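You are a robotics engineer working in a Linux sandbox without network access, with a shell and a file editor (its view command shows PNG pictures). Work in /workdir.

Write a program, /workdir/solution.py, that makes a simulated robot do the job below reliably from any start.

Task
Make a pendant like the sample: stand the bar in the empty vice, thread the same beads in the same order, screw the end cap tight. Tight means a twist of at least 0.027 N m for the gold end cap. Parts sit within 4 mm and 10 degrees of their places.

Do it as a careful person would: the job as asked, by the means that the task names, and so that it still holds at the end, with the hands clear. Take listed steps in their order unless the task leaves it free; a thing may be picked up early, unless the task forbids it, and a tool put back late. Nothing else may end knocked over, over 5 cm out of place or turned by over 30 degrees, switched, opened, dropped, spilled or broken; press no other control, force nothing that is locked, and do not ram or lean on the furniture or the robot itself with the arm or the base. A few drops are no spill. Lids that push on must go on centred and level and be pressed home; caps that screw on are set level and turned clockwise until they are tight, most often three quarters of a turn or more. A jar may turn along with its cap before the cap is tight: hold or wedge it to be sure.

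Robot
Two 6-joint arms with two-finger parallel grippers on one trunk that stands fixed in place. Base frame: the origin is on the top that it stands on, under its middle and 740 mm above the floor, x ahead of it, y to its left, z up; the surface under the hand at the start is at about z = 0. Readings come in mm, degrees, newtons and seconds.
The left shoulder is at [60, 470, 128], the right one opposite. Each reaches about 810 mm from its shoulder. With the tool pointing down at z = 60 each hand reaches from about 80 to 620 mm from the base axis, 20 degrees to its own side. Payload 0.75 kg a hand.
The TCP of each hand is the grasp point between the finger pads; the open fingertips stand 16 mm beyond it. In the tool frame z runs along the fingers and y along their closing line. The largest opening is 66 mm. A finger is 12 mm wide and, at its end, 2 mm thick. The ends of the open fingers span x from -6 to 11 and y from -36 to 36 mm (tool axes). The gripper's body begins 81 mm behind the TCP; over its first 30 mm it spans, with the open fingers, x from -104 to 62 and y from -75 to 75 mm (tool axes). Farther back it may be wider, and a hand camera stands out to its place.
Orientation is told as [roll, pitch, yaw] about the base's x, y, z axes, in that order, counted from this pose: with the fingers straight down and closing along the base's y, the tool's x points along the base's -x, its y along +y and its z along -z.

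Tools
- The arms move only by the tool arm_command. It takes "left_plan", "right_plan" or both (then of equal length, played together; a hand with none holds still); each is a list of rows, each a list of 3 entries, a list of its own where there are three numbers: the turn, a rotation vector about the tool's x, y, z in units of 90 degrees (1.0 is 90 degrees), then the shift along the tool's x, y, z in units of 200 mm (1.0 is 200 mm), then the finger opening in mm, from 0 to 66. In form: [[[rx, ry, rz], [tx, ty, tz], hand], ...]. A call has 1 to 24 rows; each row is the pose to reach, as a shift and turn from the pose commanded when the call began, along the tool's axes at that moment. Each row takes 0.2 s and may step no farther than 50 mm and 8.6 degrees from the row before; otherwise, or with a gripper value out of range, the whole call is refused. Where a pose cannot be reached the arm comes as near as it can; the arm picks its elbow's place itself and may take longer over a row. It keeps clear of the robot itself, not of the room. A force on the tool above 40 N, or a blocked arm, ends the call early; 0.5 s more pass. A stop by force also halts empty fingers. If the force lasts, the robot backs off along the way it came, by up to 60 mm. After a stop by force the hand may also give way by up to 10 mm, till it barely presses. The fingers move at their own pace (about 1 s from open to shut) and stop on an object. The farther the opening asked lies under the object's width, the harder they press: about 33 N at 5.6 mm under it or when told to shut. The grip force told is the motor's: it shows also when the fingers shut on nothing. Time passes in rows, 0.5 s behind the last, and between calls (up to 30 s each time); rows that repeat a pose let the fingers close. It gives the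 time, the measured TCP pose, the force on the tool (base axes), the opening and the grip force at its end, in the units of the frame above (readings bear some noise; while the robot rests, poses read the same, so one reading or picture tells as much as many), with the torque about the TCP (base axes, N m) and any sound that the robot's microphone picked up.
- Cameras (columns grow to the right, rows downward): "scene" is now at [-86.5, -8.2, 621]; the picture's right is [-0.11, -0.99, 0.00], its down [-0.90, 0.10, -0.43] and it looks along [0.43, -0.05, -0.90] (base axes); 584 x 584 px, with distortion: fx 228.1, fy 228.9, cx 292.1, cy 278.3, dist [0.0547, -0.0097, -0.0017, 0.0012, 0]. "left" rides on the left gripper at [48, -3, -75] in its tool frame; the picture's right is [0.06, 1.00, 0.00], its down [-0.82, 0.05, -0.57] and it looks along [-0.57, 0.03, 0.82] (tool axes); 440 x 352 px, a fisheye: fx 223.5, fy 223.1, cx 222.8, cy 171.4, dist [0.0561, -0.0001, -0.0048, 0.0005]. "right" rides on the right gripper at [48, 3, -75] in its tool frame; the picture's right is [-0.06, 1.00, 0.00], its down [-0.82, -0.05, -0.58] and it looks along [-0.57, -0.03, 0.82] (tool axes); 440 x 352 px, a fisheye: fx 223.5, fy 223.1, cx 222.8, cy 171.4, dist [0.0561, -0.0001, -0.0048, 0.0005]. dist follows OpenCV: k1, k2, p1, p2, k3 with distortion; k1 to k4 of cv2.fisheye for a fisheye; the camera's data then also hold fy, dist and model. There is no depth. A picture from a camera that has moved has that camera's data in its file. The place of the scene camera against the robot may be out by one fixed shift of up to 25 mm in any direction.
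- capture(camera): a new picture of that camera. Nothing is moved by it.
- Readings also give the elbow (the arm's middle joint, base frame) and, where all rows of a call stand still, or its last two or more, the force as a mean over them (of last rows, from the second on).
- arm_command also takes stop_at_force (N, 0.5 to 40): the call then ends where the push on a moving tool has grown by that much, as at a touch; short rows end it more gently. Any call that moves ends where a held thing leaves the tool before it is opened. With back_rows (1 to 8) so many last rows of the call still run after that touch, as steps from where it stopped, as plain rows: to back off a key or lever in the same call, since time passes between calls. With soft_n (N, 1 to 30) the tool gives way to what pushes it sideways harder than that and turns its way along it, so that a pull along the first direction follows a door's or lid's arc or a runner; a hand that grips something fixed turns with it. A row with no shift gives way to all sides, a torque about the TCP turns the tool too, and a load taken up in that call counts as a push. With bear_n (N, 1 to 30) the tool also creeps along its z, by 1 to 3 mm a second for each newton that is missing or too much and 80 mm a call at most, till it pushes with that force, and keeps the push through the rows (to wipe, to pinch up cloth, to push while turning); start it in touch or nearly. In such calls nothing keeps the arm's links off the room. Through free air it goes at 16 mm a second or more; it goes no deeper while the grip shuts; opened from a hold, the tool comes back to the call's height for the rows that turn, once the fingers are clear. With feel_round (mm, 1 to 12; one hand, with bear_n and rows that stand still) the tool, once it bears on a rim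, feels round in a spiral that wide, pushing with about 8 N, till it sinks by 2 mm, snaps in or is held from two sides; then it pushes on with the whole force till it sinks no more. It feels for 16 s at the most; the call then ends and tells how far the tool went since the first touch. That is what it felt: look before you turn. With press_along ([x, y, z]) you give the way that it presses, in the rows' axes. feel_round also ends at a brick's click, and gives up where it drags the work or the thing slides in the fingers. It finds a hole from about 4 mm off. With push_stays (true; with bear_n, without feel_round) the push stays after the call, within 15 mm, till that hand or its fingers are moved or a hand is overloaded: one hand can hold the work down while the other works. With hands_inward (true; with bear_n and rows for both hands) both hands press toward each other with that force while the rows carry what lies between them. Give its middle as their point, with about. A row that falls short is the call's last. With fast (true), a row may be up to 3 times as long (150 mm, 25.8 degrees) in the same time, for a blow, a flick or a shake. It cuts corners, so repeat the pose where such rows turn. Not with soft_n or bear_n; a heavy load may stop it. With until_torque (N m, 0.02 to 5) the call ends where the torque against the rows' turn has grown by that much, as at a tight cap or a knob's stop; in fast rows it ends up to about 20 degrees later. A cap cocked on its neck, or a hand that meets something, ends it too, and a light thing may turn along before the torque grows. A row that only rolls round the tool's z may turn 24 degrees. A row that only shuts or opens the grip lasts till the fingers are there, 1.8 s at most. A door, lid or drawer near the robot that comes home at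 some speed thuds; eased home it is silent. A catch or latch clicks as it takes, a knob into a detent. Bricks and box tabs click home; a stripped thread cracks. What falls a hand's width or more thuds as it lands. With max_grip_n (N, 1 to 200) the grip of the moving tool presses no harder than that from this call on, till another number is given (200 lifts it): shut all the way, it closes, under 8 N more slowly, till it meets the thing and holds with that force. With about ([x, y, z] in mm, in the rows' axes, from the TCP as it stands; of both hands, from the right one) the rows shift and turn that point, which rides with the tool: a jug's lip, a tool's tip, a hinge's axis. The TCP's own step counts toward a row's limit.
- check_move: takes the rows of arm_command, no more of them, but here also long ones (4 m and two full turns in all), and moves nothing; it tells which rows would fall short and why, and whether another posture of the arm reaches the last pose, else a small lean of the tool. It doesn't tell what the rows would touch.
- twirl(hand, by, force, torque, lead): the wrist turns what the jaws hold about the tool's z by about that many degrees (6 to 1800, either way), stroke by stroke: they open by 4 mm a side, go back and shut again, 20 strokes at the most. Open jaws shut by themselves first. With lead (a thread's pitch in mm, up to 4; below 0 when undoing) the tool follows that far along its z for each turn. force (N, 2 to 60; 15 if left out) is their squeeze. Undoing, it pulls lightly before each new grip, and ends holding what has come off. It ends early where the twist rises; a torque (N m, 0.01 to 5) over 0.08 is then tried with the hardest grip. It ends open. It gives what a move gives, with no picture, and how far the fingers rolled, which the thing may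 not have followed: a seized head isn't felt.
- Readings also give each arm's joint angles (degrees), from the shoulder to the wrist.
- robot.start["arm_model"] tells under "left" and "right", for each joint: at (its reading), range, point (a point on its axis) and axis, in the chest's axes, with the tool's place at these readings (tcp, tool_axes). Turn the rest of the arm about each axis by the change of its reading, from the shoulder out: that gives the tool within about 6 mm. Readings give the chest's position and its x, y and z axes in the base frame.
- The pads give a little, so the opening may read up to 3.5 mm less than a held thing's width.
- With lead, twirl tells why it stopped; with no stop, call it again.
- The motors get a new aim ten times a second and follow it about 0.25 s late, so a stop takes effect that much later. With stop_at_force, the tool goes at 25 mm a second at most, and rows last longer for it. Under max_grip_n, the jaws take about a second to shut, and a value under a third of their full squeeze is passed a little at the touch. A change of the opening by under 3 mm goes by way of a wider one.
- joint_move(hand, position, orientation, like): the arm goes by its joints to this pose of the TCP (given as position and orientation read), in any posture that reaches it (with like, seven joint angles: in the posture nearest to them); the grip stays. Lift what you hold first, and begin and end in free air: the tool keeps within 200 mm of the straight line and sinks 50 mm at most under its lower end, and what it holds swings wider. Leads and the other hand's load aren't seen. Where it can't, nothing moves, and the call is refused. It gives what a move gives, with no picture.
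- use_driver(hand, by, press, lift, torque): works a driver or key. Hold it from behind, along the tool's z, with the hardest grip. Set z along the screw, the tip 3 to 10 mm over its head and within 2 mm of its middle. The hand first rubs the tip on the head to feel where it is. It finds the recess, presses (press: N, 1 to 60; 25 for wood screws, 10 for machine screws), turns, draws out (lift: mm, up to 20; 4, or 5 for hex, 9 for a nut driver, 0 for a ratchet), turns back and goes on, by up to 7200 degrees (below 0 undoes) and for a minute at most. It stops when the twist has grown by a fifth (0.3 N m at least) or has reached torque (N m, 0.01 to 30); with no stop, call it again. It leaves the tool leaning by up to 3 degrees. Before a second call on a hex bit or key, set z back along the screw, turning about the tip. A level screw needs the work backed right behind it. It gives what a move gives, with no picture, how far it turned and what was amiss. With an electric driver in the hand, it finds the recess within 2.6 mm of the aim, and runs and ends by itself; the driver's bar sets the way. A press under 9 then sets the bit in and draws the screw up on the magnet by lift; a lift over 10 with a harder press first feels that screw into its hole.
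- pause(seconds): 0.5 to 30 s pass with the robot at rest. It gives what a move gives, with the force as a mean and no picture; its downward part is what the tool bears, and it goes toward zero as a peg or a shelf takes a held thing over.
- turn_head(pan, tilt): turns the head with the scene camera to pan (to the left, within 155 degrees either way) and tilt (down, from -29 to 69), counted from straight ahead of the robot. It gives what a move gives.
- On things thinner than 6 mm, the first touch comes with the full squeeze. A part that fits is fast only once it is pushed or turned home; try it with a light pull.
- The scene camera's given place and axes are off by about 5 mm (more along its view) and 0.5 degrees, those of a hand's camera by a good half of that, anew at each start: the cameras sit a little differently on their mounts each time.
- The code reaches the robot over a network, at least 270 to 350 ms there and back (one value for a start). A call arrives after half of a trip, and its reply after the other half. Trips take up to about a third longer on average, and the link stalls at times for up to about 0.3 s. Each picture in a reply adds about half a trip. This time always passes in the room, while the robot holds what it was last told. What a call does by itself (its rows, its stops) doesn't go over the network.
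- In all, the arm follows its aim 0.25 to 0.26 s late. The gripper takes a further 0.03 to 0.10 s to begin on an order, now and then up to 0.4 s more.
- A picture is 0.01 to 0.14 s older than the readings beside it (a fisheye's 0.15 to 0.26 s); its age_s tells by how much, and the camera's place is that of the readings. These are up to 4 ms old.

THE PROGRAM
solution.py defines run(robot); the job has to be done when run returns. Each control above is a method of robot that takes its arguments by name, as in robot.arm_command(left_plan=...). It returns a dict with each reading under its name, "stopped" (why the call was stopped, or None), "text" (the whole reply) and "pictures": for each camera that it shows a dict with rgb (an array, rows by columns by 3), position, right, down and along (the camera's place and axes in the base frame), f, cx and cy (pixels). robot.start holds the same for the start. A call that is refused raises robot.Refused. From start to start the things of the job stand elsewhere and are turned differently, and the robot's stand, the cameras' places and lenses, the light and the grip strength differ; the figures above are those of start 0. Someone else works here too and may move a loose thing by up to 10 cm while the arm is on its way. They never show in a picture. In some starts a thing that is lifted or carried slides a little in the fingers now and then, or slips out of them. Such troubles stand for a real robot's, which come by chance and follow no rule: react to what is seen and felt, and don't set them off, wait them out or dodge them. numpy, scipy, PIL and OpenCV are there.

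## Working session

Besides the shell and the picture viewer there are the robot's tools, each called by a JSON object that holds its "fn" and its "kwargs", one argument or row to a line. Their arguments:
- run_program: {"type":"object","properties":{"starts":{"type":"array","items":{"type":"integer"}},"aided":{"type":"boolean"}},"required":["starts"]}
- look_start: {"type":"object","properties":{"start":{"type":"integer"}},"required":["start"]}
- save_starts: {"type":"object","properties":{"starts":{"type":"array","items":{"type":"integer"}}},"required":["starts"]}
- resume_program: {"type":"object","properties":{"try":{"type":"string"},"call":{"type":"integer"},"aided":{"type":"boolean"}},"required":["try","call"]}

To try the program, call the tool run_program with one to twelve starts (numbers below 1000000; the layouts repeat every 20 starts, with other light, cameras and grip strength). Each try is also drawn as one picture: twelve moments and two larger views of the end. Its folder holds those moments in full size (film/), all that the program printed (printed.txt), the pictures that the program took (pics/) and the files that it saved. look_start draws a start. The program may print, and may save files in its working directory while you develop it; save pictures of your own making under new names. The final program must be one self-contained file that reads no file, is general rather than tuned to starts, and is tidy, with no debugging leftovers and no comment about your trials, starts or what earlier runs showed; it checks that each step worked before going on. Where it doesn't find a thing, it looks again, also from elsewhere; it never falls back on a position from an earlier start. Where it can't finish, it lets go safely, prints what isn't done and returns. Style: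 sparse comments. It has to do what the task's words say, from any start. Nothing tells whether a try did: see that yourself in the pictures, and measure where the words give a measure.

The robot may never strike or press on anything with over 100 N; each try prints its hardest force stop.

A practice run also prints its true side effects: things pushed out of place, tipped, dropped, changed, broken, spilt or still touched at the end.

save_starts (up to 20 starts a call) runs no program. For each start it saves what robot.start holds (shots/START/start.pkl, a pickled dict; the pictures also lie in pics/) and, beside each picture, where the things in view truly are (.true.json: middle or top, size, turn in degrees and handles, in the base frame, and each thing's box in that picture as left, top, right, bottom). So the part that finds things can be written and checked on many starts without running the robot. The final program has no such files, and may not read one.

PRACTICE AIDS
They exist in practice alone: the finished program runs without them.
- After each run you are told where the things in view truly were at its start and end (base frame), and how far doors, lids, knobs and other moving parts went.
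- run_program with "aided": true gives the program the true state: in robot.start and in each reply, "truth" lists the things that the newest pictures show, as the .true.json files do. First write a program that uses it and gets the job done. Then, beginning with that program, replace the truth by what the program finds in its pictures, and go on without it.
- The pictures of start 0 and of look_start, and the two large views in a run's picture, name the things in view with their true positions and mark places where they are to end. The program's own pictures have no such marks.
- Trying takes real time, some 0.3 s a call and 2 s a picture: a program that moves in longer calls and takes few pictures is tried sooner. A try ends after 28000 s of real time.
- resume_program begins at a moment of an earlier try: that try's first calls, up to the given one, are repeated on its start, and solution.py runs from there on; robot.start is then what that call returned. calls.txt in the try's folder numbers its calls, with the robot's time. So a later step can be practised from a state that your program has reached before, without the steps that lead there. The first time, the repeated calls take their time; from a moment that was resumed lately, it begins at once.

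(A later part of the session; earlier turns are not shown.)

```bash
cd /workdir; cat src/a_core.py src/b_arm.py
```

```text
"""Make a bead pendant like the sample: bar into the vice, beads onto the bar, cap screwed tight.

Lengths are in mm and angles in degrees, in the robot's base frame unless said otherwise.
"""
from itertools import product

import cv2
import numpy as np
from scipy import ndimage
from scipy.optimize import least_squares
from scipy.spatial.transform import Rotation

UP = np.array([0.0, 0.0, 1.0])
TOOL_DOWN = np.diag([-1.0, 1.0, -1.0])


class Trouble(Exception):
    """A step that did not work and cannot be made good."""


class Mishap(Trouble):
    """Something went wrong that a new attempt may make good."""


# ---------------------------------------------------------------- geometry

def rot_y(deg):
    c, s = np.cos(np.radians(deg)), np.sin(np.radians(deg))
    return np.array([[c, 0, s], [0, 1, 0], [-s, 0, c]])


def rot_z(deg):
    c, s = np.cos(np.radians(deg)), np.sin(np.radians(deg))
    return np.array([[c, -s, 0], [s, c, 0], [0, 0, 1]])


def from_rotvec(deg):
    return cv2.Rodrigues(np.radians(np.asarray(deg, float)))[0]


def to_rotvec(R):
    return Rotation.from_matrix(R).as_rotvec(degrees=True)


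def wrap(deg, period=360.0):
    return (deg + period / 2) % period - period / 2


def norm(v):
    return np.linalg.norm(v, axis=-1)


def unit(v):
    return v / np.maximum(norm(v), 1e-9)[..., None]


def heading(v):
    return np.degrees(np.arctan2(v[1], v[0]))


def flat_dir(deg):
    return rot_z(deg)[:, 0]


def at_height(p, z):
    return np.array([p[0], p[1], z], float)


def tool_axes(yaw, lean=0.0):
    """Fingers down, the camera looking towards `yaw`; with `lean` the tips swing that way too."""
    return rot_z(yaw) @ rot_y(-lean) @ TOOL_DOWN


def yaw_of(R):
    return heading(R[:, 1]) - 90


def lean_of(R):
    return np.degrees(np.arctan2(-R[2, 0], -R[2, 2]))


# ---------------------------------------------------------------- pictures

class View:
    """A picture together with the place and axes of its camera."""

    def __init__(self, picture):
        self.rgb = np.asarray(picture["rgb"])
        self.focal = np.array([picture["f"], picture.get("fy", picture["f"])], float)
        self.middle = np.array([picture["cx"], picture["cy"]], float)
        self.dist = np.array(picture.get("dist", np.zeros(5)), float)
        self.fisheye = picture.get("model") == "fisheye"
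        self.pos = np.array(picture["position"], float)
        u, _, vt = np.linalg.svd(np.array([picture["right"], picture["down"], picture["along"]]).T)
        self.R = u @ vt

    def pixel(self, local):
        k = self.dist
        if self.fisheye:
            r = np.maximum(np.hypot(local[..., 0], local[..., 1]), 1e-9)
            t = np.arctan2(r, local[..., 2])
            s = t * t
            xy = local[..., :2] * (t * (1 + s * (k[0] + s * (k[1] + s * (k[2] + s * k[3])))) / r)[..., None]
        else:
            x, y = np.moveaxis(local[..., :2] / np.maximum(local[..., 2:], 1e-3), -1, 0)
            s = np.minimum(x * x + y * y, 4.0)
            g = 1 + s * (k[0] + s * (k[1] + s * k[4]))
            xy = np.stack([x * g + 2 * k[2] * x * y + k[3] * (s + 2 * x * x),
                           y * g + 2 * k[3] * x * y + k[2] * (s + 2 * y * y)], -1)
        return xy * self.focal + self.middle

    def project(self, points):
        return self.pixel((np.asarray(points, float) - self.pos) @ self.R)

    def ray(self, uv):
        uv = np.asarray(uv, float)
        guess = (uv - self.middle) / self.focal
        for _ in range(12):
            if self.fisheye:
                t = np.maximum(norm(guess), 1e-9)[..., None]
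                local = np.concatenate([guess * np.sin(t) / t, np.cos(t)], -1)
            else:
                local = unit(np.concatenate([guess, np.ones_like(guess[..., :1])], -1))
            guess = guess + 0.85 * (uv - self.pixel(local)) / self.focal
        return local @ self.R.T

    def hit(self, uv, z):
        d = self.ray(uv)
        return self.pos + d * ((z - self.pos[2]) / np.minimum(d[..., 2], -1e-3))[..., None]

    def px_per_mm(self, point):
        return self.focal[0] / norm(np.asarray(point) - self.pos)

    def inside(self, uv, margin=0):
        h, w = self.rgb.shape[:2]
        return ((uv[..., 0] >= margin) & (uv[..., 0] <= w - 1 - margin)
                & (uv[..., 1] >= margin) & (uv[..., 1] <= h - 1 - margin))


def sample(image, uv):
    """Bilinear values of a float32 image at any array of pixels."""
    flat = np.asarray(uv, np.float32).reshape(-1, 2)
    pad = np.zeros((-len(flat) % 1024, 2), np.float32)
    grid = np.concatenate([flat, pad]).reshape(-1, 1024, 2)
    out = cv2.remap(image, grid, None, cv2.INTER_LINEAR, borderMode=cv2.BORDER_REPLICATE)
    return out.reshape(-1, *image.shape[2:])[:len(flat)].reshape(uv.shape[:-1] + image.shape[2:])


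def find_edges(image, uv, normal, reach, sign=0):
    """Offsets along the normals to the strongest steps in the image, and their strengths.

    With a sign, only steps that rise (1) or fall (-1) along the normal count.
    """
    t = np.arange(-reach - 1.5, reach + 1.51, 0.25)
    values = sample(image, uv[:, None] + t[None, :, None] * normal[:, None])
    step = values[:, 4:] - values[:, :-4]
    if step.ndim == 3:
        step = norm(step)
    else:
        sign = np.reshape(sign, (-1, 1))
        step = np.where(sign, np.maximum(step * sign, 0), np.abs(step))
    t = t[2:-2]
    best = (step * (np.abs(t) <= reach) * (1 - 0.3 * np.abs(t) / reach)).argmax(1)
    peak = step[np.arange(len(uv)), best]
    weight = np.maximum(step - 0.6 * peak[:, None], 0) * (np.abs(t[None] - t[best][:, None]) < 1.8)
    return (weight * t).sum(1) / (weight.sum(1) + 1e-9), peak


def fit_outline(image, outline, x0, reaches, spread, sign=0, faint=0.0):
    """Fit parameters so that outline(x) -> (pixels, normals, valid) lies on edges of the image.

    Returns the parameters and the share of the valid points that met an edge.
    """
    x0 = np.array(x0, float)
    x, share = x0.copy(), 0.0
    for reach in reaches:
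        uv, normal, valid = outline(x)
        offset, strength = find_edges(image, uv, normal, reach, sign)
        use = valid & (strength > faint)
        if use.sum() < len(x) + 3:
            return x, 0.0
        target = uv + normal * offset[:, None]

        def misfit(y):
            return np.r_[((outline(y)[0] - target) * normal).sum(1)[use], (y - x0) / spread * 0.3]

        fit = least_squares(misfit, x, loss="cauchy", f_scale=max(0.35, reach / 8), max_nfev=12)
        x = fit.x
        share = (np.abs(fit.fun[:use.sum()]) < 0.6).sum() / valid.sum()
    return x, share


def outline_of(view, points, tangents, shift=0.0):
    """Pixels and unit normals (to the left of the tangents, seen from the camera) of 3D edge points."""
    uv = view.project(points + shift)
    d = unit(view.project(points + shift + 0.01 * unit(tangents)) - uv)
    return uv, np.stack([d[..., 1], -d[..., 0]], -1)


def along_edges(edges, count):
    """Points and tangents spread over straight edges, leaving out their ends."""
    t = np.linspace(0.12, 0.88, count)[:, None]
    points = np.concatenate([a + t * (b - a) for a, b in edges])
    return points, np.repeat([b - a for a, b in edges], count, axis=0)


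# ---------------------------------------------------------------- arms

TIP_Z = 16.0
TIPS = np.array([0.0, 0.0, TIP_Z])
LEAST_BEND = 18.0
OPEN = 66.0
WRIST_LIMIT, ROLL_LIMIT = 121.0, 165.0
# Edges of a finger's end in the tool frame, y counted from the pad.
FINGER_EDGES = np.array([[[12.3, 11.3, -3.3], [8.6, 1.9, 15.9]],
                         [[8.6, -0.1, 15.9], [-1.1, -0.1, 15.9]],
                         [[-1.1, -0.1, 15.9], [-11.8, 3.0, -13.3]]])
FRICTION = np.array([0.24, 0.55, 0.5, 0.1, 0.12, 0.3])
SAG = np.array([0.0, 1.15, 0.6, 0.2, 0.0, 0.0])


class Arm:
    """One arm: its kinematics, the errors of its readings, its moves and its camera.

    Poses handed in and out are true ones; the robot's own numbers are called read or aimed.
    """

    def __init__(self, robot, side):
        self.robot, self.side = robot, side
        model = robot.start["arm_model"][side]
        joint = np.array(model["point"], float)
        self.shoulder = joint[1] + robot.start["chest position"]
        self.upper, self.fore = norm(joint[3] - joint[1]), norm(joint[5] - joint[3])
        self.hand = norm(np.array(model["tcp"]) - joint[5])
        self.offsets = np.zeros(6)
        self.flex = np.zeros(6)
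        self.white = np.ones(3)
        self.opening = OPEN
        self.read(robot.start)
        self.aim = self.forward(self.q)
        self.lag = np.zeros(6)
        first = View(robot.start["pictures"][side])
        p, R = self.forward(self.q)
        self.cam_pos = R.T @ (first.pos - p)
        self.cam_R = self.told_cam_R = R.T @ first.R

    # kinematics

    def forward(self, q):
        plane = rot_z(q[0])
        fore = plane @ rot_y(q[1] + q[2])
        R = fore @ rot_z(q[3]) @ rot_y(q[4]) @ rot_z(q[5])
        wrist = self.shoulder + self.upper * (plane @ rot_y(q[1]))[:, 2] + self.fore * fore[:, 2]
        return wrist + self.hand * R[:, 2], R

    def inverse(self, p, R):
        d = p - self.hand * R[:, 2] - self.shoulder
        a, b, c = self.upper, self.fore, norm(d)
        bend = np.arccos(np.clip((c * c - a * a - b * b) / (2 * a * b), -1, 1))
        lift = np.arctan2(np.hypot(d[0], d[1]), d[2]) - np.arctan2(b * np.sin(bend), a + b * np.cos(bend))
        arm = [heading(d), np.degrees(lift), np.degrees(bend)]
        W = (rot_z(arm[0]) @ rot_y(arm[1] + arm[2])).T @ R
        wrist = [np.arctan2(W[1, 2], W[0, 2]), np.arccos(np.clip(W[2, 2], -1, 1)), np.arctan2(W[2, 1], -W[2, 0])]
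        return np.r_[arm, np.degrees(wrist)]

    def loads(self, q):
        """How much the hand's weight bears on each joint, near 1 at most."""
        p, R = self.forward(q)
        plane = rot_z(q[0])
        mass = p - 120 * R[:, 2] - 20 * R[:, 0]
        wrist = p - self.hand * R[:, 2]
        elbow = self.shoulder + self.upper * (plane @ rot_y(q[1]))[:, 2]
        fore = plane @ rot_y(q[1] + q[2])
        joints = [(self.shoulder, plane[:, 1], 600), (elbow, plane[:, 1], 300),
                  (wrist, fore[:, 2], 100), (wrist, (fore @ rot_z(q[3]))[:, 1], 100)]
        return np.array([0] + [(axis[1] * (mass - at)[0] - axis[0] * (mass - at)[1]) / arm
                               for at, axis, arm in joints] + [0])

    def true_pose(self, q):
        return self.forward(q + self.offsets + self.flex * self.loads(q))

    def joints_for(self, p, R):
        q = self.inverse(p, R) - self.offsets
        return q - self.flex * self.loads(q)

    def can_reach(self, p, R, bend=LEAST_BEND):
        q = self.joints_for(p, R)
        return bool(bend < q[2] < 158 and -80 < q[1] < 78 and abs(q[3]) < 100 and 12 < q[4] < WRIST_LIMIT
                    and abs(q[5]) < ROLL_LIMIT)

    def within_reach(self, p, R):
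        """The pose itself or, where it lies too far out, the same fingertips with the hand leaning."""
        tips = p + R @ TIPS
        axis = unit(np.cross(tips - self.shoulder, UP))
        for lean in np.arange(0, 45, 0.5):
            turned = from_rotvec(axis * lean) @ R
            q = self.joints_for(tips - turned @ TIPS, turned)
            if q[2] > LEAST_BEND and q[4] < WRIST_LIMIT + 2:
                break
        return tips - turned @ TIPS, turned

    # readings

    def read(self, reply):
        self.reply = reply
        R = Rotation.from_euler("xyz", reply[self.side + "_orientation"], degrees=True).as_matrix() @ TOOL_DOWN
        self.q = self.inverse(np.array(reply[self.side + "_position"], float), R)
        self.width = reply[self.side + "_width"]

    @property
    def pose(self):
        return self.true_pose(self.q)

    def point(self, local):
        p, R = self.pose
        return p + R @ local

    def look(self):
        view = View(self.robot.capture(camera=self.side)["pictures"][self.side])
        view.arm, view.q, view.width = self, self.q.copy(), self.width
        return self.place_view(view)

    def place_view(self, view):
        view.tool = p, R = self.true_pose(view.q)
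        view.pos, view.R = p + R @ self.cam_pos, R @ self.cam_R
        return view

    def find_own_fingers(self, views):
        """Correct the camera's place on the hand by where the open fingertips show."""
        found = []
        for view in views:
            p, R = view.tool
            edges = []
            for side in (-1, 1):
                ends = (FINGER_EDGES + [0, view.width / 2, 0]) * [1, side, 1]
                edges += list(ends if side < 0 else ends[:, ::-1])
            points, tangents = along_edges(edges, 10)

            def outline(x):
                uv, normal = outline_of(view, p + (points - x) @ R.T, tangents @ R.T)
                return uv, normal, np.ones(len(uv), bool)

            grey = cv2.GaussianBlur(view.rgb.astype(np.float32).mean(2), (0, 0), 0.6)
            shift, share = fit_outline(grey, outline, np.zeros(3), (24, 14, 8, 4, 3, 3), 8.0, sign=1)
            if share > 0.8:
                found.append(shift)
        if found:
            self.cam_pos = self.cam_pos + np.median(found, axis=0)
        return len(found)

    # moves

    def send(self, aims, opening=None, **options):
        """Play joint aims as rows."""
        self.opening = self.opening if opening is None else float(opening)
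        poses = [self.forward(q) for q in aims]
        for i in range(0, len(poses), 24):
            p0, R0 = self.aim
            rows = [[(to_rotvec(R0.T @ R) / 90).tolist(), (R0.T @ (p - p0) / 200).tolist(), self.opening]
                    for p, R in poses[i:i + 24]]
            reply = self.robot.arm_command(**{self.side + "_plan": rows}, **options)
            self.read(reply)
            self.aim = poses[i:i + 24][-1]
            if reply["stopped"] or "out of reach" in reply["text"]:
                self.regain_aim()
                if reply["stopped"]:
                    raise Mishap(reply["stopped"])
                break

    def regain_aim(self):
        """Rows are relative; a joint move is the only order that names an absolute pose."""
        p, R = self.forward(self.q - self.sag(self.q))
        angles = Rotation.from_matrix(R @ TOOL_DOWN).as_euler("xyz", degrees=True)
        self.read(self.robot.joint_move(hand=self.side, position=p.tolist(), orientation=angles.tolist(),
                                        like=self.reply[self.side + "_joint angles"]))
        self.aim, self.lag = (p, R), np.zeros(6)

    def sag(self, q):
        return SAG * self.loads(q)

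    def line(self, p, R, step, start=None):
        """True poses along a straight line; the roll takes the way that its joint allows."""
        p0, R0 = self.pose if start is None else start
        q0, q1 = self.inverse(p0, R0), self.inverse(p, R)
        turn = wrap(q1[0] - q0[0]) - (q1[5] - q0[5])
        rest = to_rotvec(R0.T @ rot_z(-turn) @ R)
        if norm(rest) > 60:
            spin = to_rotvec(R @ R0.T)[2]
            turn += wrap(spin - turn)
            rest = to_rotvec(R0.T @ rot_z(-turn) @ R)
        n = int(max(1, np.ceil(norm(p - p0) / step), np.ceil((abs(turn) + norm(rest)) / 6.5)))
        return [(p0 + t * (p - p0), rot_z(t * turn) @ R0 @ from_rotvec(t * rest)) for t in np.arange(1, n + 1) / n]

    def follow(self, poses, opening=None, hold=1, **options):
        """Go through true poses, aiming each joint ahead by its friction and sag."""
        aims, last = [], self.q
        for pose in poses:
            q = self.joints_for(*self.within_reach(*pose))
            self.lag = np.clip(self.lag + 4 * (q - last), -FRICTION, FRICTION)
            aims.append(q + self.lag - self.sag(q))
            last = q
        self.send(aims + aims[-1:] * hold, opening, **options)

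    def move(self, p, R=None, opening=None, step=25.0, **options):
        self.follow(self.line(np.asarray(p, float), self.pose[1] if R is None else R, step), opening, **options)

    def swung(self, local, z):
        """The joint readings at which the shoulder alone has brought the tool's point `local` to height z."""
        q, shoulder = self.q.copy(), np.eye(6)[1]
        for _ in range(3):
            here, there = (p[2] + R[2] @ local for p, R in map(self.true_pose, (q, q + shoulder)))
            q += shoulder * (z - here) / (there - here)
        return q

    def resting_aim(self):
        """The present aim without the lead that would let the big joints creep."""
        aim = self.inverse(*self.aim) - self.lag * [1, 1, 1, 0, 0, 0]
        self.lag[:3] = 0
        return aim

    def steer(self, point, local, tolerance=0.5):
        """Aim the tool's point `local` at `point` with the wrist, which has the least friction.

        A difference in height is left to the shoulder.
        """
        for _ in range(6):
            q = self.swung(local, point[2])
            here, *nudged = [(p + R @ local)[:2] for p, R in map(self.true_pose, q + np.eye(6)[[0, 3, 4]] * [[0], [1], [1]])]
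            if norm(point[:2] - here) < tolerance:
                break
            aim = self.resting_aim()
            aim[3:5] += 0.7 * np.linalg.solve((nudged - here).T, point[:2] - here)
            self.send([aim])

    def swing(self, local, z):
        """Raise or lower the tool's point `local` by the shoulder alone, the other joints held by their friction."""
        aim, q = self.resting_aim(), self.swung(local, z)
        self.lag[1] = np.sign(q[1] - self.q[1]) * FRICTION[1]
        turn = np.eye(6)[1] * ((q + self.lag - self.sag(q))[1] - aim[1])
        steps = int(np.ceil(abs(turn[1]) / 0.3))
        self.send([aim + turn * min(1, k / steps) for k in range(1, steps + 2)])

    def touch(self, local, expected, lowest):
        """Lower the tool's point `local` till it stops following: at about the expected height, or for long."""
        z, heights = self.point(local)[2], [np.inf] * 8
        while heights[-1] > lowest:
            z = min(z, heights[-1]) - 1.2
            self.swing(local, z)
            heights.append(self.point(local)[2])
            if heights[-4] - heights[-1] < 1.3 if heights[-1] < expected + 3 else heights[-9] - heights[-1] < 3:
                break

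    def grip(self, opening, **options):
        self.send([self.resting_aim()] * 2, opening, **options)

    def roll(self, by):
        """Turn the last joint alone. Returns the torque read against a clockwise turn."""
        aim, steps = self.resting_aim(), int(np.ceil(abs(by) / 20 + 1e-6))
        self.send([aim + np.eye(6)[5] * by * k / steps for k in range(1, steps + 1)])
        return -self.forward(self.q)[1][:, 2] @ self.reply[self.side + "_wrist_torque"]
```

```bash
cd /workdir; sed -n 1,470p src/g_job.py
```

```text
# ---------------------------------------------------------------- the job

PART_OPENING, BAR_OPENING = 28.0, 20.0
# How far above its foot the pads pinch the bar.
PIN, PINCH = 32.0, np.array([3.0, 0.0, 9.0])
# The tab goes in by one corner first: how far along the slot, at what tilt, and the places tried across it.
HOOK, HOOK_TILT = 4.5, 16.0
ACROSS = (0, 0.6, -0.6, 0, 1.2, -1.2, 0.3, -0.3, 1.8, -1.8, 0.9, -0.9, 2.4, -2.4, 0, 1.5, -1.5, 3, -3, 0.6, -0.6)
# Where the rod's tip is in the tool frame for the pictures that find it.
ROD_SIGHTS = np.array([[30.0, 22, -10], [26, 0, -2], [30, -22, -10]])
# The twist that counts as tight (N m), the length of the cap's thread, and the steps in which its end is sought.
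TIGHT, THREAD = 0.027, 1440.0
STRIDE, CREEP = 8.0, 0.5
CAP_GRIP, FULL_GRIP = 25.0, 200.0


def stack_top(stack):
    """Height of the threaded beads' top over the bar's foot."""
    return COLLAR + sum(shape_of(kind)[1] for kind in stack)


class Knack:
    """A belief about the offset from what is seen at which a hole really meets the rod."""

    OFFSETS = grid(2.8, 0.2)[:, :2].reshape(29, 29, 2)

    def __init__(self):
        self.belief = np.exp(-norm(self.OFFSETS) ** 2 / 0.8)

    def loosen(self):
        self.belief = ndimage.gaussian_filter(self.belief / self.belief.sum(), (2.5, 1.5)) + 2e-5

    def best(self):
        chances = ndimage.gaussian_filter(self.belief, 2.5) * (norm(self.OFFSETS) < 2.7)
        return self.OFFSETS.reshape(-1, 2)[chances.argmax()]

    def learn(self, offset, went_in):
        chance = 0.02 + 0.7 * np.exp(-(norm(self.OFFSETS - offset) / 1.1) ** 3)
        self.belief *= chance if went_in else 1 - chance


class Grasp:
    """A way to take a part: the tool's yaw and lean, and how far the pads are set forward of its middle."""

    def __init__(self, arm, part, yaw, lean, shift):
        self.arm, self.part, self.yaw, self.lean, self.shift = arm, part, yaw, lean, shift

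    def pose(self):
        """The tool's pose, the fingertips just clear of what the part rests on."""
        part = self.part
        local = np.array([0.5 if part.kind == "gold" else 2.5, 0, TIP_Z - shape_of(part.kind)[1] / 2 + 2])
        pose = pose_with(local, part.middle + self.shift * flat_dir(self.yaw), tool_axes(self.yaw, self.lean))
        return over(pose, part.middle[2] - resting_height(part.kind, part.axis) + 2)

    def axes(self):
        """The part's axes, z being what is to point up when it is set down."""
        ahead = flat_dir(self.yaw)
        rights_it = abs(self.part.axis @ ahead) > 0.5 and abs(self.lean) > 20
        top = -np.sign(self.lean) * ahead if rights_it else UP
        return np.c_[np.cross(np.cross(UP, ahead), top), np.cross(UP, ahead), top]

    def fit_to_thread(self):
        return self.part.stands() and not self.lean and not self.shift

    def resembles(self, other):
        return norm(self.part.middle - other.part.middle) < 10 and abs(wrap(self.yaw - other.yaw)) < 25


class Load:
    """What a hand holds: a point of it and its axes, in the tool frame."""

    def __init__(self, arm, kind, point, axes, tool):
        p, R = tool
        self.arm, self.kind, self.point, self.axes = arm, kind, R.T @ (point - p), R.T @ axes
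        self.point[1] = 0

    def pose(self, point, axes, local=np.zeros(3)):
        """The tool's pose that brings the point `local` of the load to `point`, its axes to `axes`."""
        return pose_with(self.point + self.axes @ local, point, axes @ self.axes.T)

    def where(self, local=np.zeros(3)):
        return self.arm.point(self.point + self.axes @ local)

    def held(self):
        return (0.7 < self.arm.width < 5) if self.kind == "bar" else (5 < self.arm.width < 2 * shape_of(self.kind)[0] + 2)

    def check(self):
        if not self.held():
            raise Mishap(f"the {self.kind} part is not in the fingers")


class Bar(Load):
    """The bar in the hand, on its way into a vice. Its point is its foot; the tab faces the camera.

    Places are those of the tab's leading corner: along the slot, across it towards the camera, and the depth.
    """

    def __init__(self, arm, site, tool):
        axes = rot_z(site.holder[3])
        axes = axes if axes[:, 1] @ tool[1][:, 0] > 0 else axes @ rot_z(180)
        super().__init__(arm, "bar", site.holder[:3] - UP * SEAT, axes, tool)
        self.site, self.turn, self.lead = site, 0, 1

    @property
    def slot(self):
        return rot_z(self.site.vice[3] + self.turn)

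    @property
    def corner(self):
        return self.point + self.axes[:, 0] * self.lead * TAB

    def target(self, along, across, depth):
        return self.site.vice[:3] + self.slot @ [self.lead * along, across, -depth]

    def reached(self):
        return (self.arm.point(self.corner) - self.site.vice[:3]) @ self.slot * [self.lead, 1, -1]

    def hooked(self, along, across, depth, tilt=HOOK_TILT):
        return pose_with(self.corner, self.target(along, across, depth), self.slot @ rot_y(self.lead * tilt) @ self.axes.T)

    def choose_way(self, points):
        """Choose the side from which to face the slot, and the leading corner. Returns the cost."""
        options = []
        for self.turn in (0, 180):
            for self.lead in (1, -1):
                poses = self.hooked(HOOK, -8, -14), self.hooked(TAB, 0, SEAT, -3)
                options.append((awkwardness(self.arm, poses, BAR_OPENING, points), self.turn, self.lead))
        cost, self.turn, self.lead = min(options)
        return cost

    def see(self, views):
        """Follow the bar's shift, swivel and twist between the pads. How far it sticks out is left to the touch."""
        def improve(shifts, swivels, twists):
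            feet = self.point + shifts
            axes = (Rotation.from_euler("y", swivels[:, None], degrees=True).as_matrix() @ self.axes
                    @ Rotation.from_euler("z", twists[:, None], degrees=True).as_matrix())
            ups = axes[..., 2]
            pinch = feet[:, 0] + ups[:, 0] * (PINCH[2] - feet[:, 2]) / ups[:, 2] - PINCH[0]
            fit = -0.02 * ((pinch / 3.5) ** 4 + feet[:, 1] ** 2 + (swivels / 12) ** 2 + (twists / 10) ** 2)
            for view in views:
                p, R = view.tool
                fit += tab_score(view, p + feet @ R.T, R @ axes) / len(views)
                if not twists.any():
                    fit += end_score(view, p + feet @ R.T, ups @ R.T) / len(views)
            self.point, self.axes = feet[fit.argmax()], axes[fit.argmax()]
            return fit.max()

        level = np.array([np.cross(self.axes[:, 2], [0, 1, 0]), [0, 1, 0]])
        for reach, step in ((12, 0.45), (1.5, 0.15)):
            moves = grid((reach, 0.8), step, np.linspace(-1, 1, 17) * (5 + 2 * reach))
            fit = improve(moves[:, :2] @ level, np.degrees(moves[:, 0] / PIN), moves[:, 2])
            moves = grid((0, 2 * reach), 0.5)
            improve(0 * moves, moves[:, 1], moves[:, 2])
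        return fit

    def settle(self):
        """The corner rests on the vice: shift the bar along the line of sight till that is so."""
        sight = unit((self.point - self.arm.cam_pos) * [1, 0, 1])
        self.point = self.point + sight * self.reached()[2] / (self.arm.pose[1][2] @ sight)

    def slide(self, view):
        """How far the rod's end shows the bar to have slid up between the pads."""
        p, R = view.tool
        moves = grid((4, 0.8), (2, 0.4), np.arange(-4, 14, 0.5))
        fit = end_score(view, p + (self.point + moves @ self.axes[:, [1, 0, 2]].T) @ R.T, R @ self.axes[:, 2])
        return moves[(fit + 0.4 * np.exp(-moves[:, 2] ** 2 / 8)).argmax(), 2]

    def peck(self, across, deepest):
        """Set the corner down lightly. Returns its depth."""
        arm, target = self.arm, self.target(HOOK, across, 0)
        arm.move(*self.hooked(HOOK, across, -8), step=3)
        arm.steer(target, self.corner, 0.3)
        arm.swing(self.corner, target[2] + 3.5)
        arm.steer(target, self.corner, 0.3)
        arm.touch(self.corner, target[2], target[2] - deepest)
        return self.reached()[2]

    def lift(self):
        depth = self.reached()[2]
        if depth > 5:
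            self.arm.move(*raised(self.arm.pose, depth - 2), step=2)
        for height in (8, 11, 14):
            if self.reached()[2] > -5:
                self.arm.swing(self.corner, self.site.vice[2] + height)

    def push_home(self):
        """Slide the hooked corner to the slot's end, right the bar and push it down. True if it is seated."""
        def glide(start, end, steps):
            self.arm.follow([self.hooked(*place) for place in np.linspace(start, end, steps + 1)[1:]])

        along, across, depth = *self.reached()[:2], 5.0
        glide((along, across, depth, HOOK_TILT), (TAB + 1, across, depth, HOOK_TILT), 5)
        over = np.clip(self.reached()[0] - TAB, 0, 1.5) + 1
        place = np.array([TAB + over, across, depth, -1])
        glide((TAB + over - 0.5, across, depth, HOOK_TILT), place, 10)
        while place[2] < SEAT + 1 and place[2] - self.reached()[2] < 5.5:
            glide(place, place + [0, 0, 2.8, 0], 2)
            place[2] += 2.8
        return self.reached()[2] - max(0, self.slide(self.arm.look())) > SEAT - 4


class Job:
    def __init__(self, robot):
        self.robot = robot
        self.arms = [Arm(robot, side) for side in ("left", "right")]
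        self.site = Site(self.arms)
        self.busy = None
        self.order, self.stack, self.done = [], [], False
        self.stations = {}
        self.knacks = {arm: Knack() for arm in self.arms}
        self.lost_at, self.tried = [], []
        self.load = None
        self.in_doubt = False
        self.turned = 0.0

    # getting about

    def go(self, arm, pose, opening=None, beside=(), hanging=0.0, hold=2):
        """Take the hand to a pose, the other hand out of the way."""
        if self.busy not in (None, arm):
            self.park(self.busy)
        self.busy = arm
        wide = max(arm.width, opening or 0)
        arm.follow(route(arm, pose, wide, obstacles(self.site, *beside), hanging), opening, hold=hold)

    def park(self, arm):
        self.go(arm, mirrored(arm, *PARK), hold=0)
        arm.regain_aim()
        self.busy = None

    def release(self, opening):
        self.load = None
        self.busy.grip(opening)

    def nearer_arm(self, point):
        return min(self.arms, key=lambda arm: norm(arm.shoulder - point[:3]))

    def look_at(self, arm, point, local, opening=None, yaws=YAWS, lean=0.0, beside=(), hanging=0.0):
        """A picture with `point` at the tool's point `local`; where there is no room, from higher up or another side."""
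        points, options = obstacles(self.site, *beside), []
        for extra, turns, leans in ((0, yaws, [lean]), (100, YAWS, (-20, 0, 20))):
            for yaw, slant, height in product(turns, leans, (0, 20, 45, 80, 120)):
                pose = arm.within_reach(*raised(pose_with(local, point, tool_axes(yaw, slant)), height))
                options.append((awkwardness(arm, [pose], opening or arm.width, points, 12.0) + height / 2 + extra, pose))
            if min(cost for cost, _ in options) < 120:
                break
        self.go(arm, cheapest(options, "look there"), opening, beside, hanging)
        return arm.look()

    # the sample

    def read_sample(self):
        """The sample's beads from its vice up, once two views from different sides agree on them."""
        site, arm, orders = self.site, self.nearer_arm(self.site.sample), []
        for _ in range(3):
            yaws = YAWS
            for _ in range(4):
                view = self.look_at(arm, site.sample + UP * 86, np.array([-42.0, 0, 8]), OPEN, yaws, lean=25)
                yaws = [yaw for yaw in yaws if abs(wrap(yaw - yaw_of(arm.pose[1]))) > 40]
                if centre_on_sample(view, site.sample):
                    orders.append(read_order(stack_colours(view, site.sample + UP * (COLLAR - SEAT))))
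                    if orders[-1] in orders[:-1]:
                        return orders[-1]
            views = self.look_about(arm, site.sample)
            site.sample = place_sample(views, find_sample(*mosaic(views)))
        raise Trouble("the sample is not to be found")

    # the vice

    def see_vice(self, arm, hanging=0.0, yaws=YAWS):
        """Bring the vice's place up to date from above it."""
        site = self.site
        for _ in range(3):
            height = BAR + 20 if site.bar_in_vice else 70 + hanging
            view = self.look_at(arm, site.vice[:3], np.array([30.0, 0, height]), yaws=yaws, hanging=hanging)
            if self.refit_vice([view], (5, 2.5, 1.2)):
                return view
            self.seek_vice()
        raise Trouble("the vice is not to be found")

    def refit_vice(self, views, reaches):
        tilt = 2.0 if self.site.vice_tilted() else 0.05
        vice, share = fit_edges(views, vice_edges, self.site.vice, np.array([5, 5, 0.3, 5, tilt, tilt]), reaches)
        if share > 0.5:
            self.site.vice = vice
        return share > 0.5

    def seek_vice(self):
        site = self.site
        views = self.look_about(self.busy, site.vice[:3])
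        site.vice = place_vice(views, site.board, find_vice(*mosaic(views), site.sample))[0]

    def look_about(self, arm, point):
        """Pictures from high above of all within a hand's length of the point."""
        views = []
        for turn in (0, 120, 240, 60):
            target = at_height(point + 45 * flat_dir(turn), BOARD_Z)
            yaws = heading(point - arm.shoulder) + np.array([0, 45, -45, 90, -90]) + 30 * (turn - 120) / 120
            views.append(self.look_at(arm, target, np.array([30.0, 0, 190]), yaws=yaws))
        return views

    def flat_place(self, foot):
        """A place close by where the vice can stand flat on the table, with room about it."""
        site = self.site
        places = at_height(foot, 0) + grid(44, 3)
        shift = norm((places - foot)[:, :2])
        points = obstacles(site, "vice", "bar")[::3]
        room, headroom = (norm(places[:, None, :2] - p[:, :2]).min(1) for p in (points, points[points[:, 2] > 130]))
        free = (site.board.beyond(places) > VICE_RADIUS + 5) & (room > VICE_RADIUS + 2) & (shift < 40)
        cost = shift + 1.5 * np.maximum(VICE_RADIUS + 20 - room, 0) + 4 * np.maximum(110 - headroom, 0)
        return cheapest(zip(cost[free], places[free]), "stand the vice flat")

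    def level_vice(self):
        """Lift a vice that is propped on the board's edge off it, so that it stands flat."""
        site, grip = self.site, TIPS + [3.5, 0, 0]
        arms = [arm for arm in self.arms if not (self.load and self.load.arm is arm)]
        for _ in range(4):
            arm = min(arms, key=lambda arm: norm(arm.shoulder - site.vice[:3]))
            self.see_vice(arm)
            if not site.vice_tilted():
                return
            axes, points, options = vice_axes(site.vice), obstacles(site, "vice", "bar"), []
            end = at_height(self.flat_place(site.vice[:3] - axes @ UP * VICE_TOP), VICE_TOP - 9)
            clear = 25 + BAR * site.bar_in_vice
            for turn, lean in product((0, 90, 180, 270), (0, 15, -15, 30, -30)):
                opening = VICE_BLOCK[1 if turn % 180 == 0 else 0] + 18
                poses = [pose_with(grip, site.vice[:3] + axes @ UP * height, axes @ tool_axes(turn, lean)) for height in (clear, -9)]
                poses.append(pose_with(grip, end, tool_axes(site.vice[3] + turn, lean)))
                options.append((awkwardness(arm, poses, opening, points, 15.0) + abs(lean), (*poses, opening)))
            above, grasp, flat, opening = cheapest(options, "take hold of the vice")
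            self.go(arm, above, opening)
            arm.move(*grasp, step=6)
            arm.grip(0, max_grip_n=FULL_GRIP)
            arm.move(*raised(grasp, 4), step=2)
            arm.move(at_height(flat[0], grasp[0][2] + 4), flat[1], step=3)
            arm.move(*flat, step=2)
            arm.grip(opening)
            site.vice = np.r_[at_height(arm.point(grip), VICE_TOP), site.vice[3], 0, 0]
            arm.move(*raised(arm.pose, clear), step=8)
        raise Trouble("the vice does not stand flat")

    # the bar

    def plan_bar(self):
        """The arm and the tool's axes with which to take the bar, so that it can also be set in the vice."""
        site, options = self.site, []
        points = obstacles(site, "bar", "holder", "vice")
        for arm in self.arms:
            for lean in (0, 10, 20, 28, 35):
                for turn in (90, 270):
                    R = tool_axes(site.holder[3] + turn, lean)
                    poses = [self.bar_grasp(site.holder, R, height) for height in (0, 20)]
                    cost = awkwardness(arm, poses, BAR_OPENING, points)
                    if cost < np.inf:
                        cost += Bar(arm, site, poses[0]).choose_way(points)
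                    options.append((cost + abs(lean - 10), (arm, R)))
        return cheapest(options, "bring the bar to the vice")

    @staticmethod
    def bar_grasp(slot, R, height=0.0):
        return pose_with(PINCH, slot[:3] + UP * (PIN - SEAT + height), R)

    def take_bar(self):
        site = self.site
        for _ in range(3):
            arm, R = self.plan_bar()
            self.go(arm, self.bar_grasp(site.holder, R, 80), BAR_OPENING)
            self.refit_holder(arm.look())
            arm.move(*self.bar_grasp(site.holder, R, 25), step=8, hold=2)
            self.refit_holder(arm.look())
            grasp = self.bar_grasp(site.holder, R)
            arm.move(*grasp, step=5)
            arm.steer(at_height(grasp[0] + R @ TIPS, arm.point(TIPS)[2]), TIPS, 1.0)
            arm.grip(0, max_grip_n=FULL_GRIP)
            bar = Bar(arm, site, arm.pose)
            if bar.held():
                self.load = bar
                arm.move(*raised(arm.pose, 24), step=3, hold=2)
                return bar
            arm.grip(BAR_OPENING)
            arm.move(*raised(grasp, 80), step=8)
            site.place_holder(self.look_about(arm, site.holder[:3]))
        raise Trouble("the bar is not in its holder")

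    def refit_holder(self, view):
        holder, share = fit_edges([view], holder_edges, self.site.holder, np.array([5, 5, 0.3, 3]), (4, 2, 1.2), blueness)
        if share > 0.5:
            self.site.holder = holder

    def sight_slot(self, bar):
        """Bring the vice and the held bar up to date from just before the slot. False if the vice is gone."""
        views = []
        for across in (-25, -13):
            self.go(bar.arm, bar.hooked(HOOK, across, -14), beside=["vice"])
            views.append(bar.arm.look())
        bar.check()
        bar.see(views)
        return self.refit_vice(views, (4, 2, 1.2))

    def set_bar(self, bar):
        """Feel for the slot with a corner of the tab, and let go once the bar is down in it."""
        site, arm, tries = self.site, bar.arm, list(ACROSS)
        found = felt = False
        for _ in range(len(ACROSS)):
            if not found:
                self.see_vice(arm, hanging=25)
                bar.check()
                cheapest([(bar.choose_way(obstacles(site, "bar", "vice")), None)], "set the bar in the vice")
                self.go(arm, bar.hooked(HOOK, -25, -20), hanging=25, hold=0)
            found = self.sight_slot(bar)
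            if not found:
                felt = False
                continue
            depth = bar.peck(tries.pop(0), 3.0) if felt else bar.peck(-7.5, 8.0)
            if not felt or depth < 1.8:
                bar.settle()
                felt = True
            elif bar.push_home():
                self.release(BAR_OPENING)
                site.bar_in_vice = True
                arm.move(*raised(arm.pose, 80), step=8)
                return
            else:
                felt = False
            bar.lift()
        raise Trouble("the bar does not go into the vice")

    def plan_stations(self):
        """For each arm that can work at the rod, what that costs and the tool's axes for it."""
        points = obstacles(self.site, "bar", "vice")
        tip = self.rod_foot() + UP * BAR
        places = list(ROD_SIGHTS) + [TIPS + 14 * UP, TIPS - 62 * UP]
        best = {arm: min((awkwardness(arm, [pose_with(local, tip, tool_axes(yaw)) for local in places],
                                      PART_OPENING, points, 20.0), yaw) for yaw in YAWS) for arm in self.arms}
        least = cheapest([(cost, cost) for cost, _ in best.values()], "work at the vice")
        self.stations = {arm: (cost - least, tool_axes(yaw)) for arm, (cost, yaw) in best.items() if cost < least + 50}

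    def visit_vice(self, arm):
        """Look at the vice before working at it: it may have been moved."""
        was = self.site.vice
        self.see_vice(arm, yaws=[yaw_of(self.stations[arm][1])])
        if norm(self.site.vice[:3] - was[:3]) > 12:
            self.plan_stations()
        if self.site.vice_tilted() or arm not in self.stations:
            raise Mishap("the vice has been moved")

    def worker(self):
        return self.busy if self.busy in self.stations else min(self.stations, key=lambda arm: self.stations[arm][0])

    def rod_foot(self):
        return self.site.vice[:3] - UP * SEAT

    def rod_views(self, arm):
        """Pictures from close beside the rod's tip."""
        tip, R = self.rod_foot() + UP * BAR, self.stations[arm][1]
        above = pose_with(np.array([30.0, 0, TIP_Z + 14]), tip, R)
        self.go(arm, above, beside=["bar"], hold=0)
        views = []
        for local in ROD_SIGHTS:
            arm.move(*pose_with(local, tip, R), step=9, hold=2)
            views.append(arm.look())
        arm.move(*above, step=9, hold=0)
        self.refit_vice(views, (3, 1.5, 1.2))
        return views

    def top_bead(self, views, stack):
        """The last bead of a stack as the pictures place it, and how well it fits there."""
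        kind = stack[-1]
```

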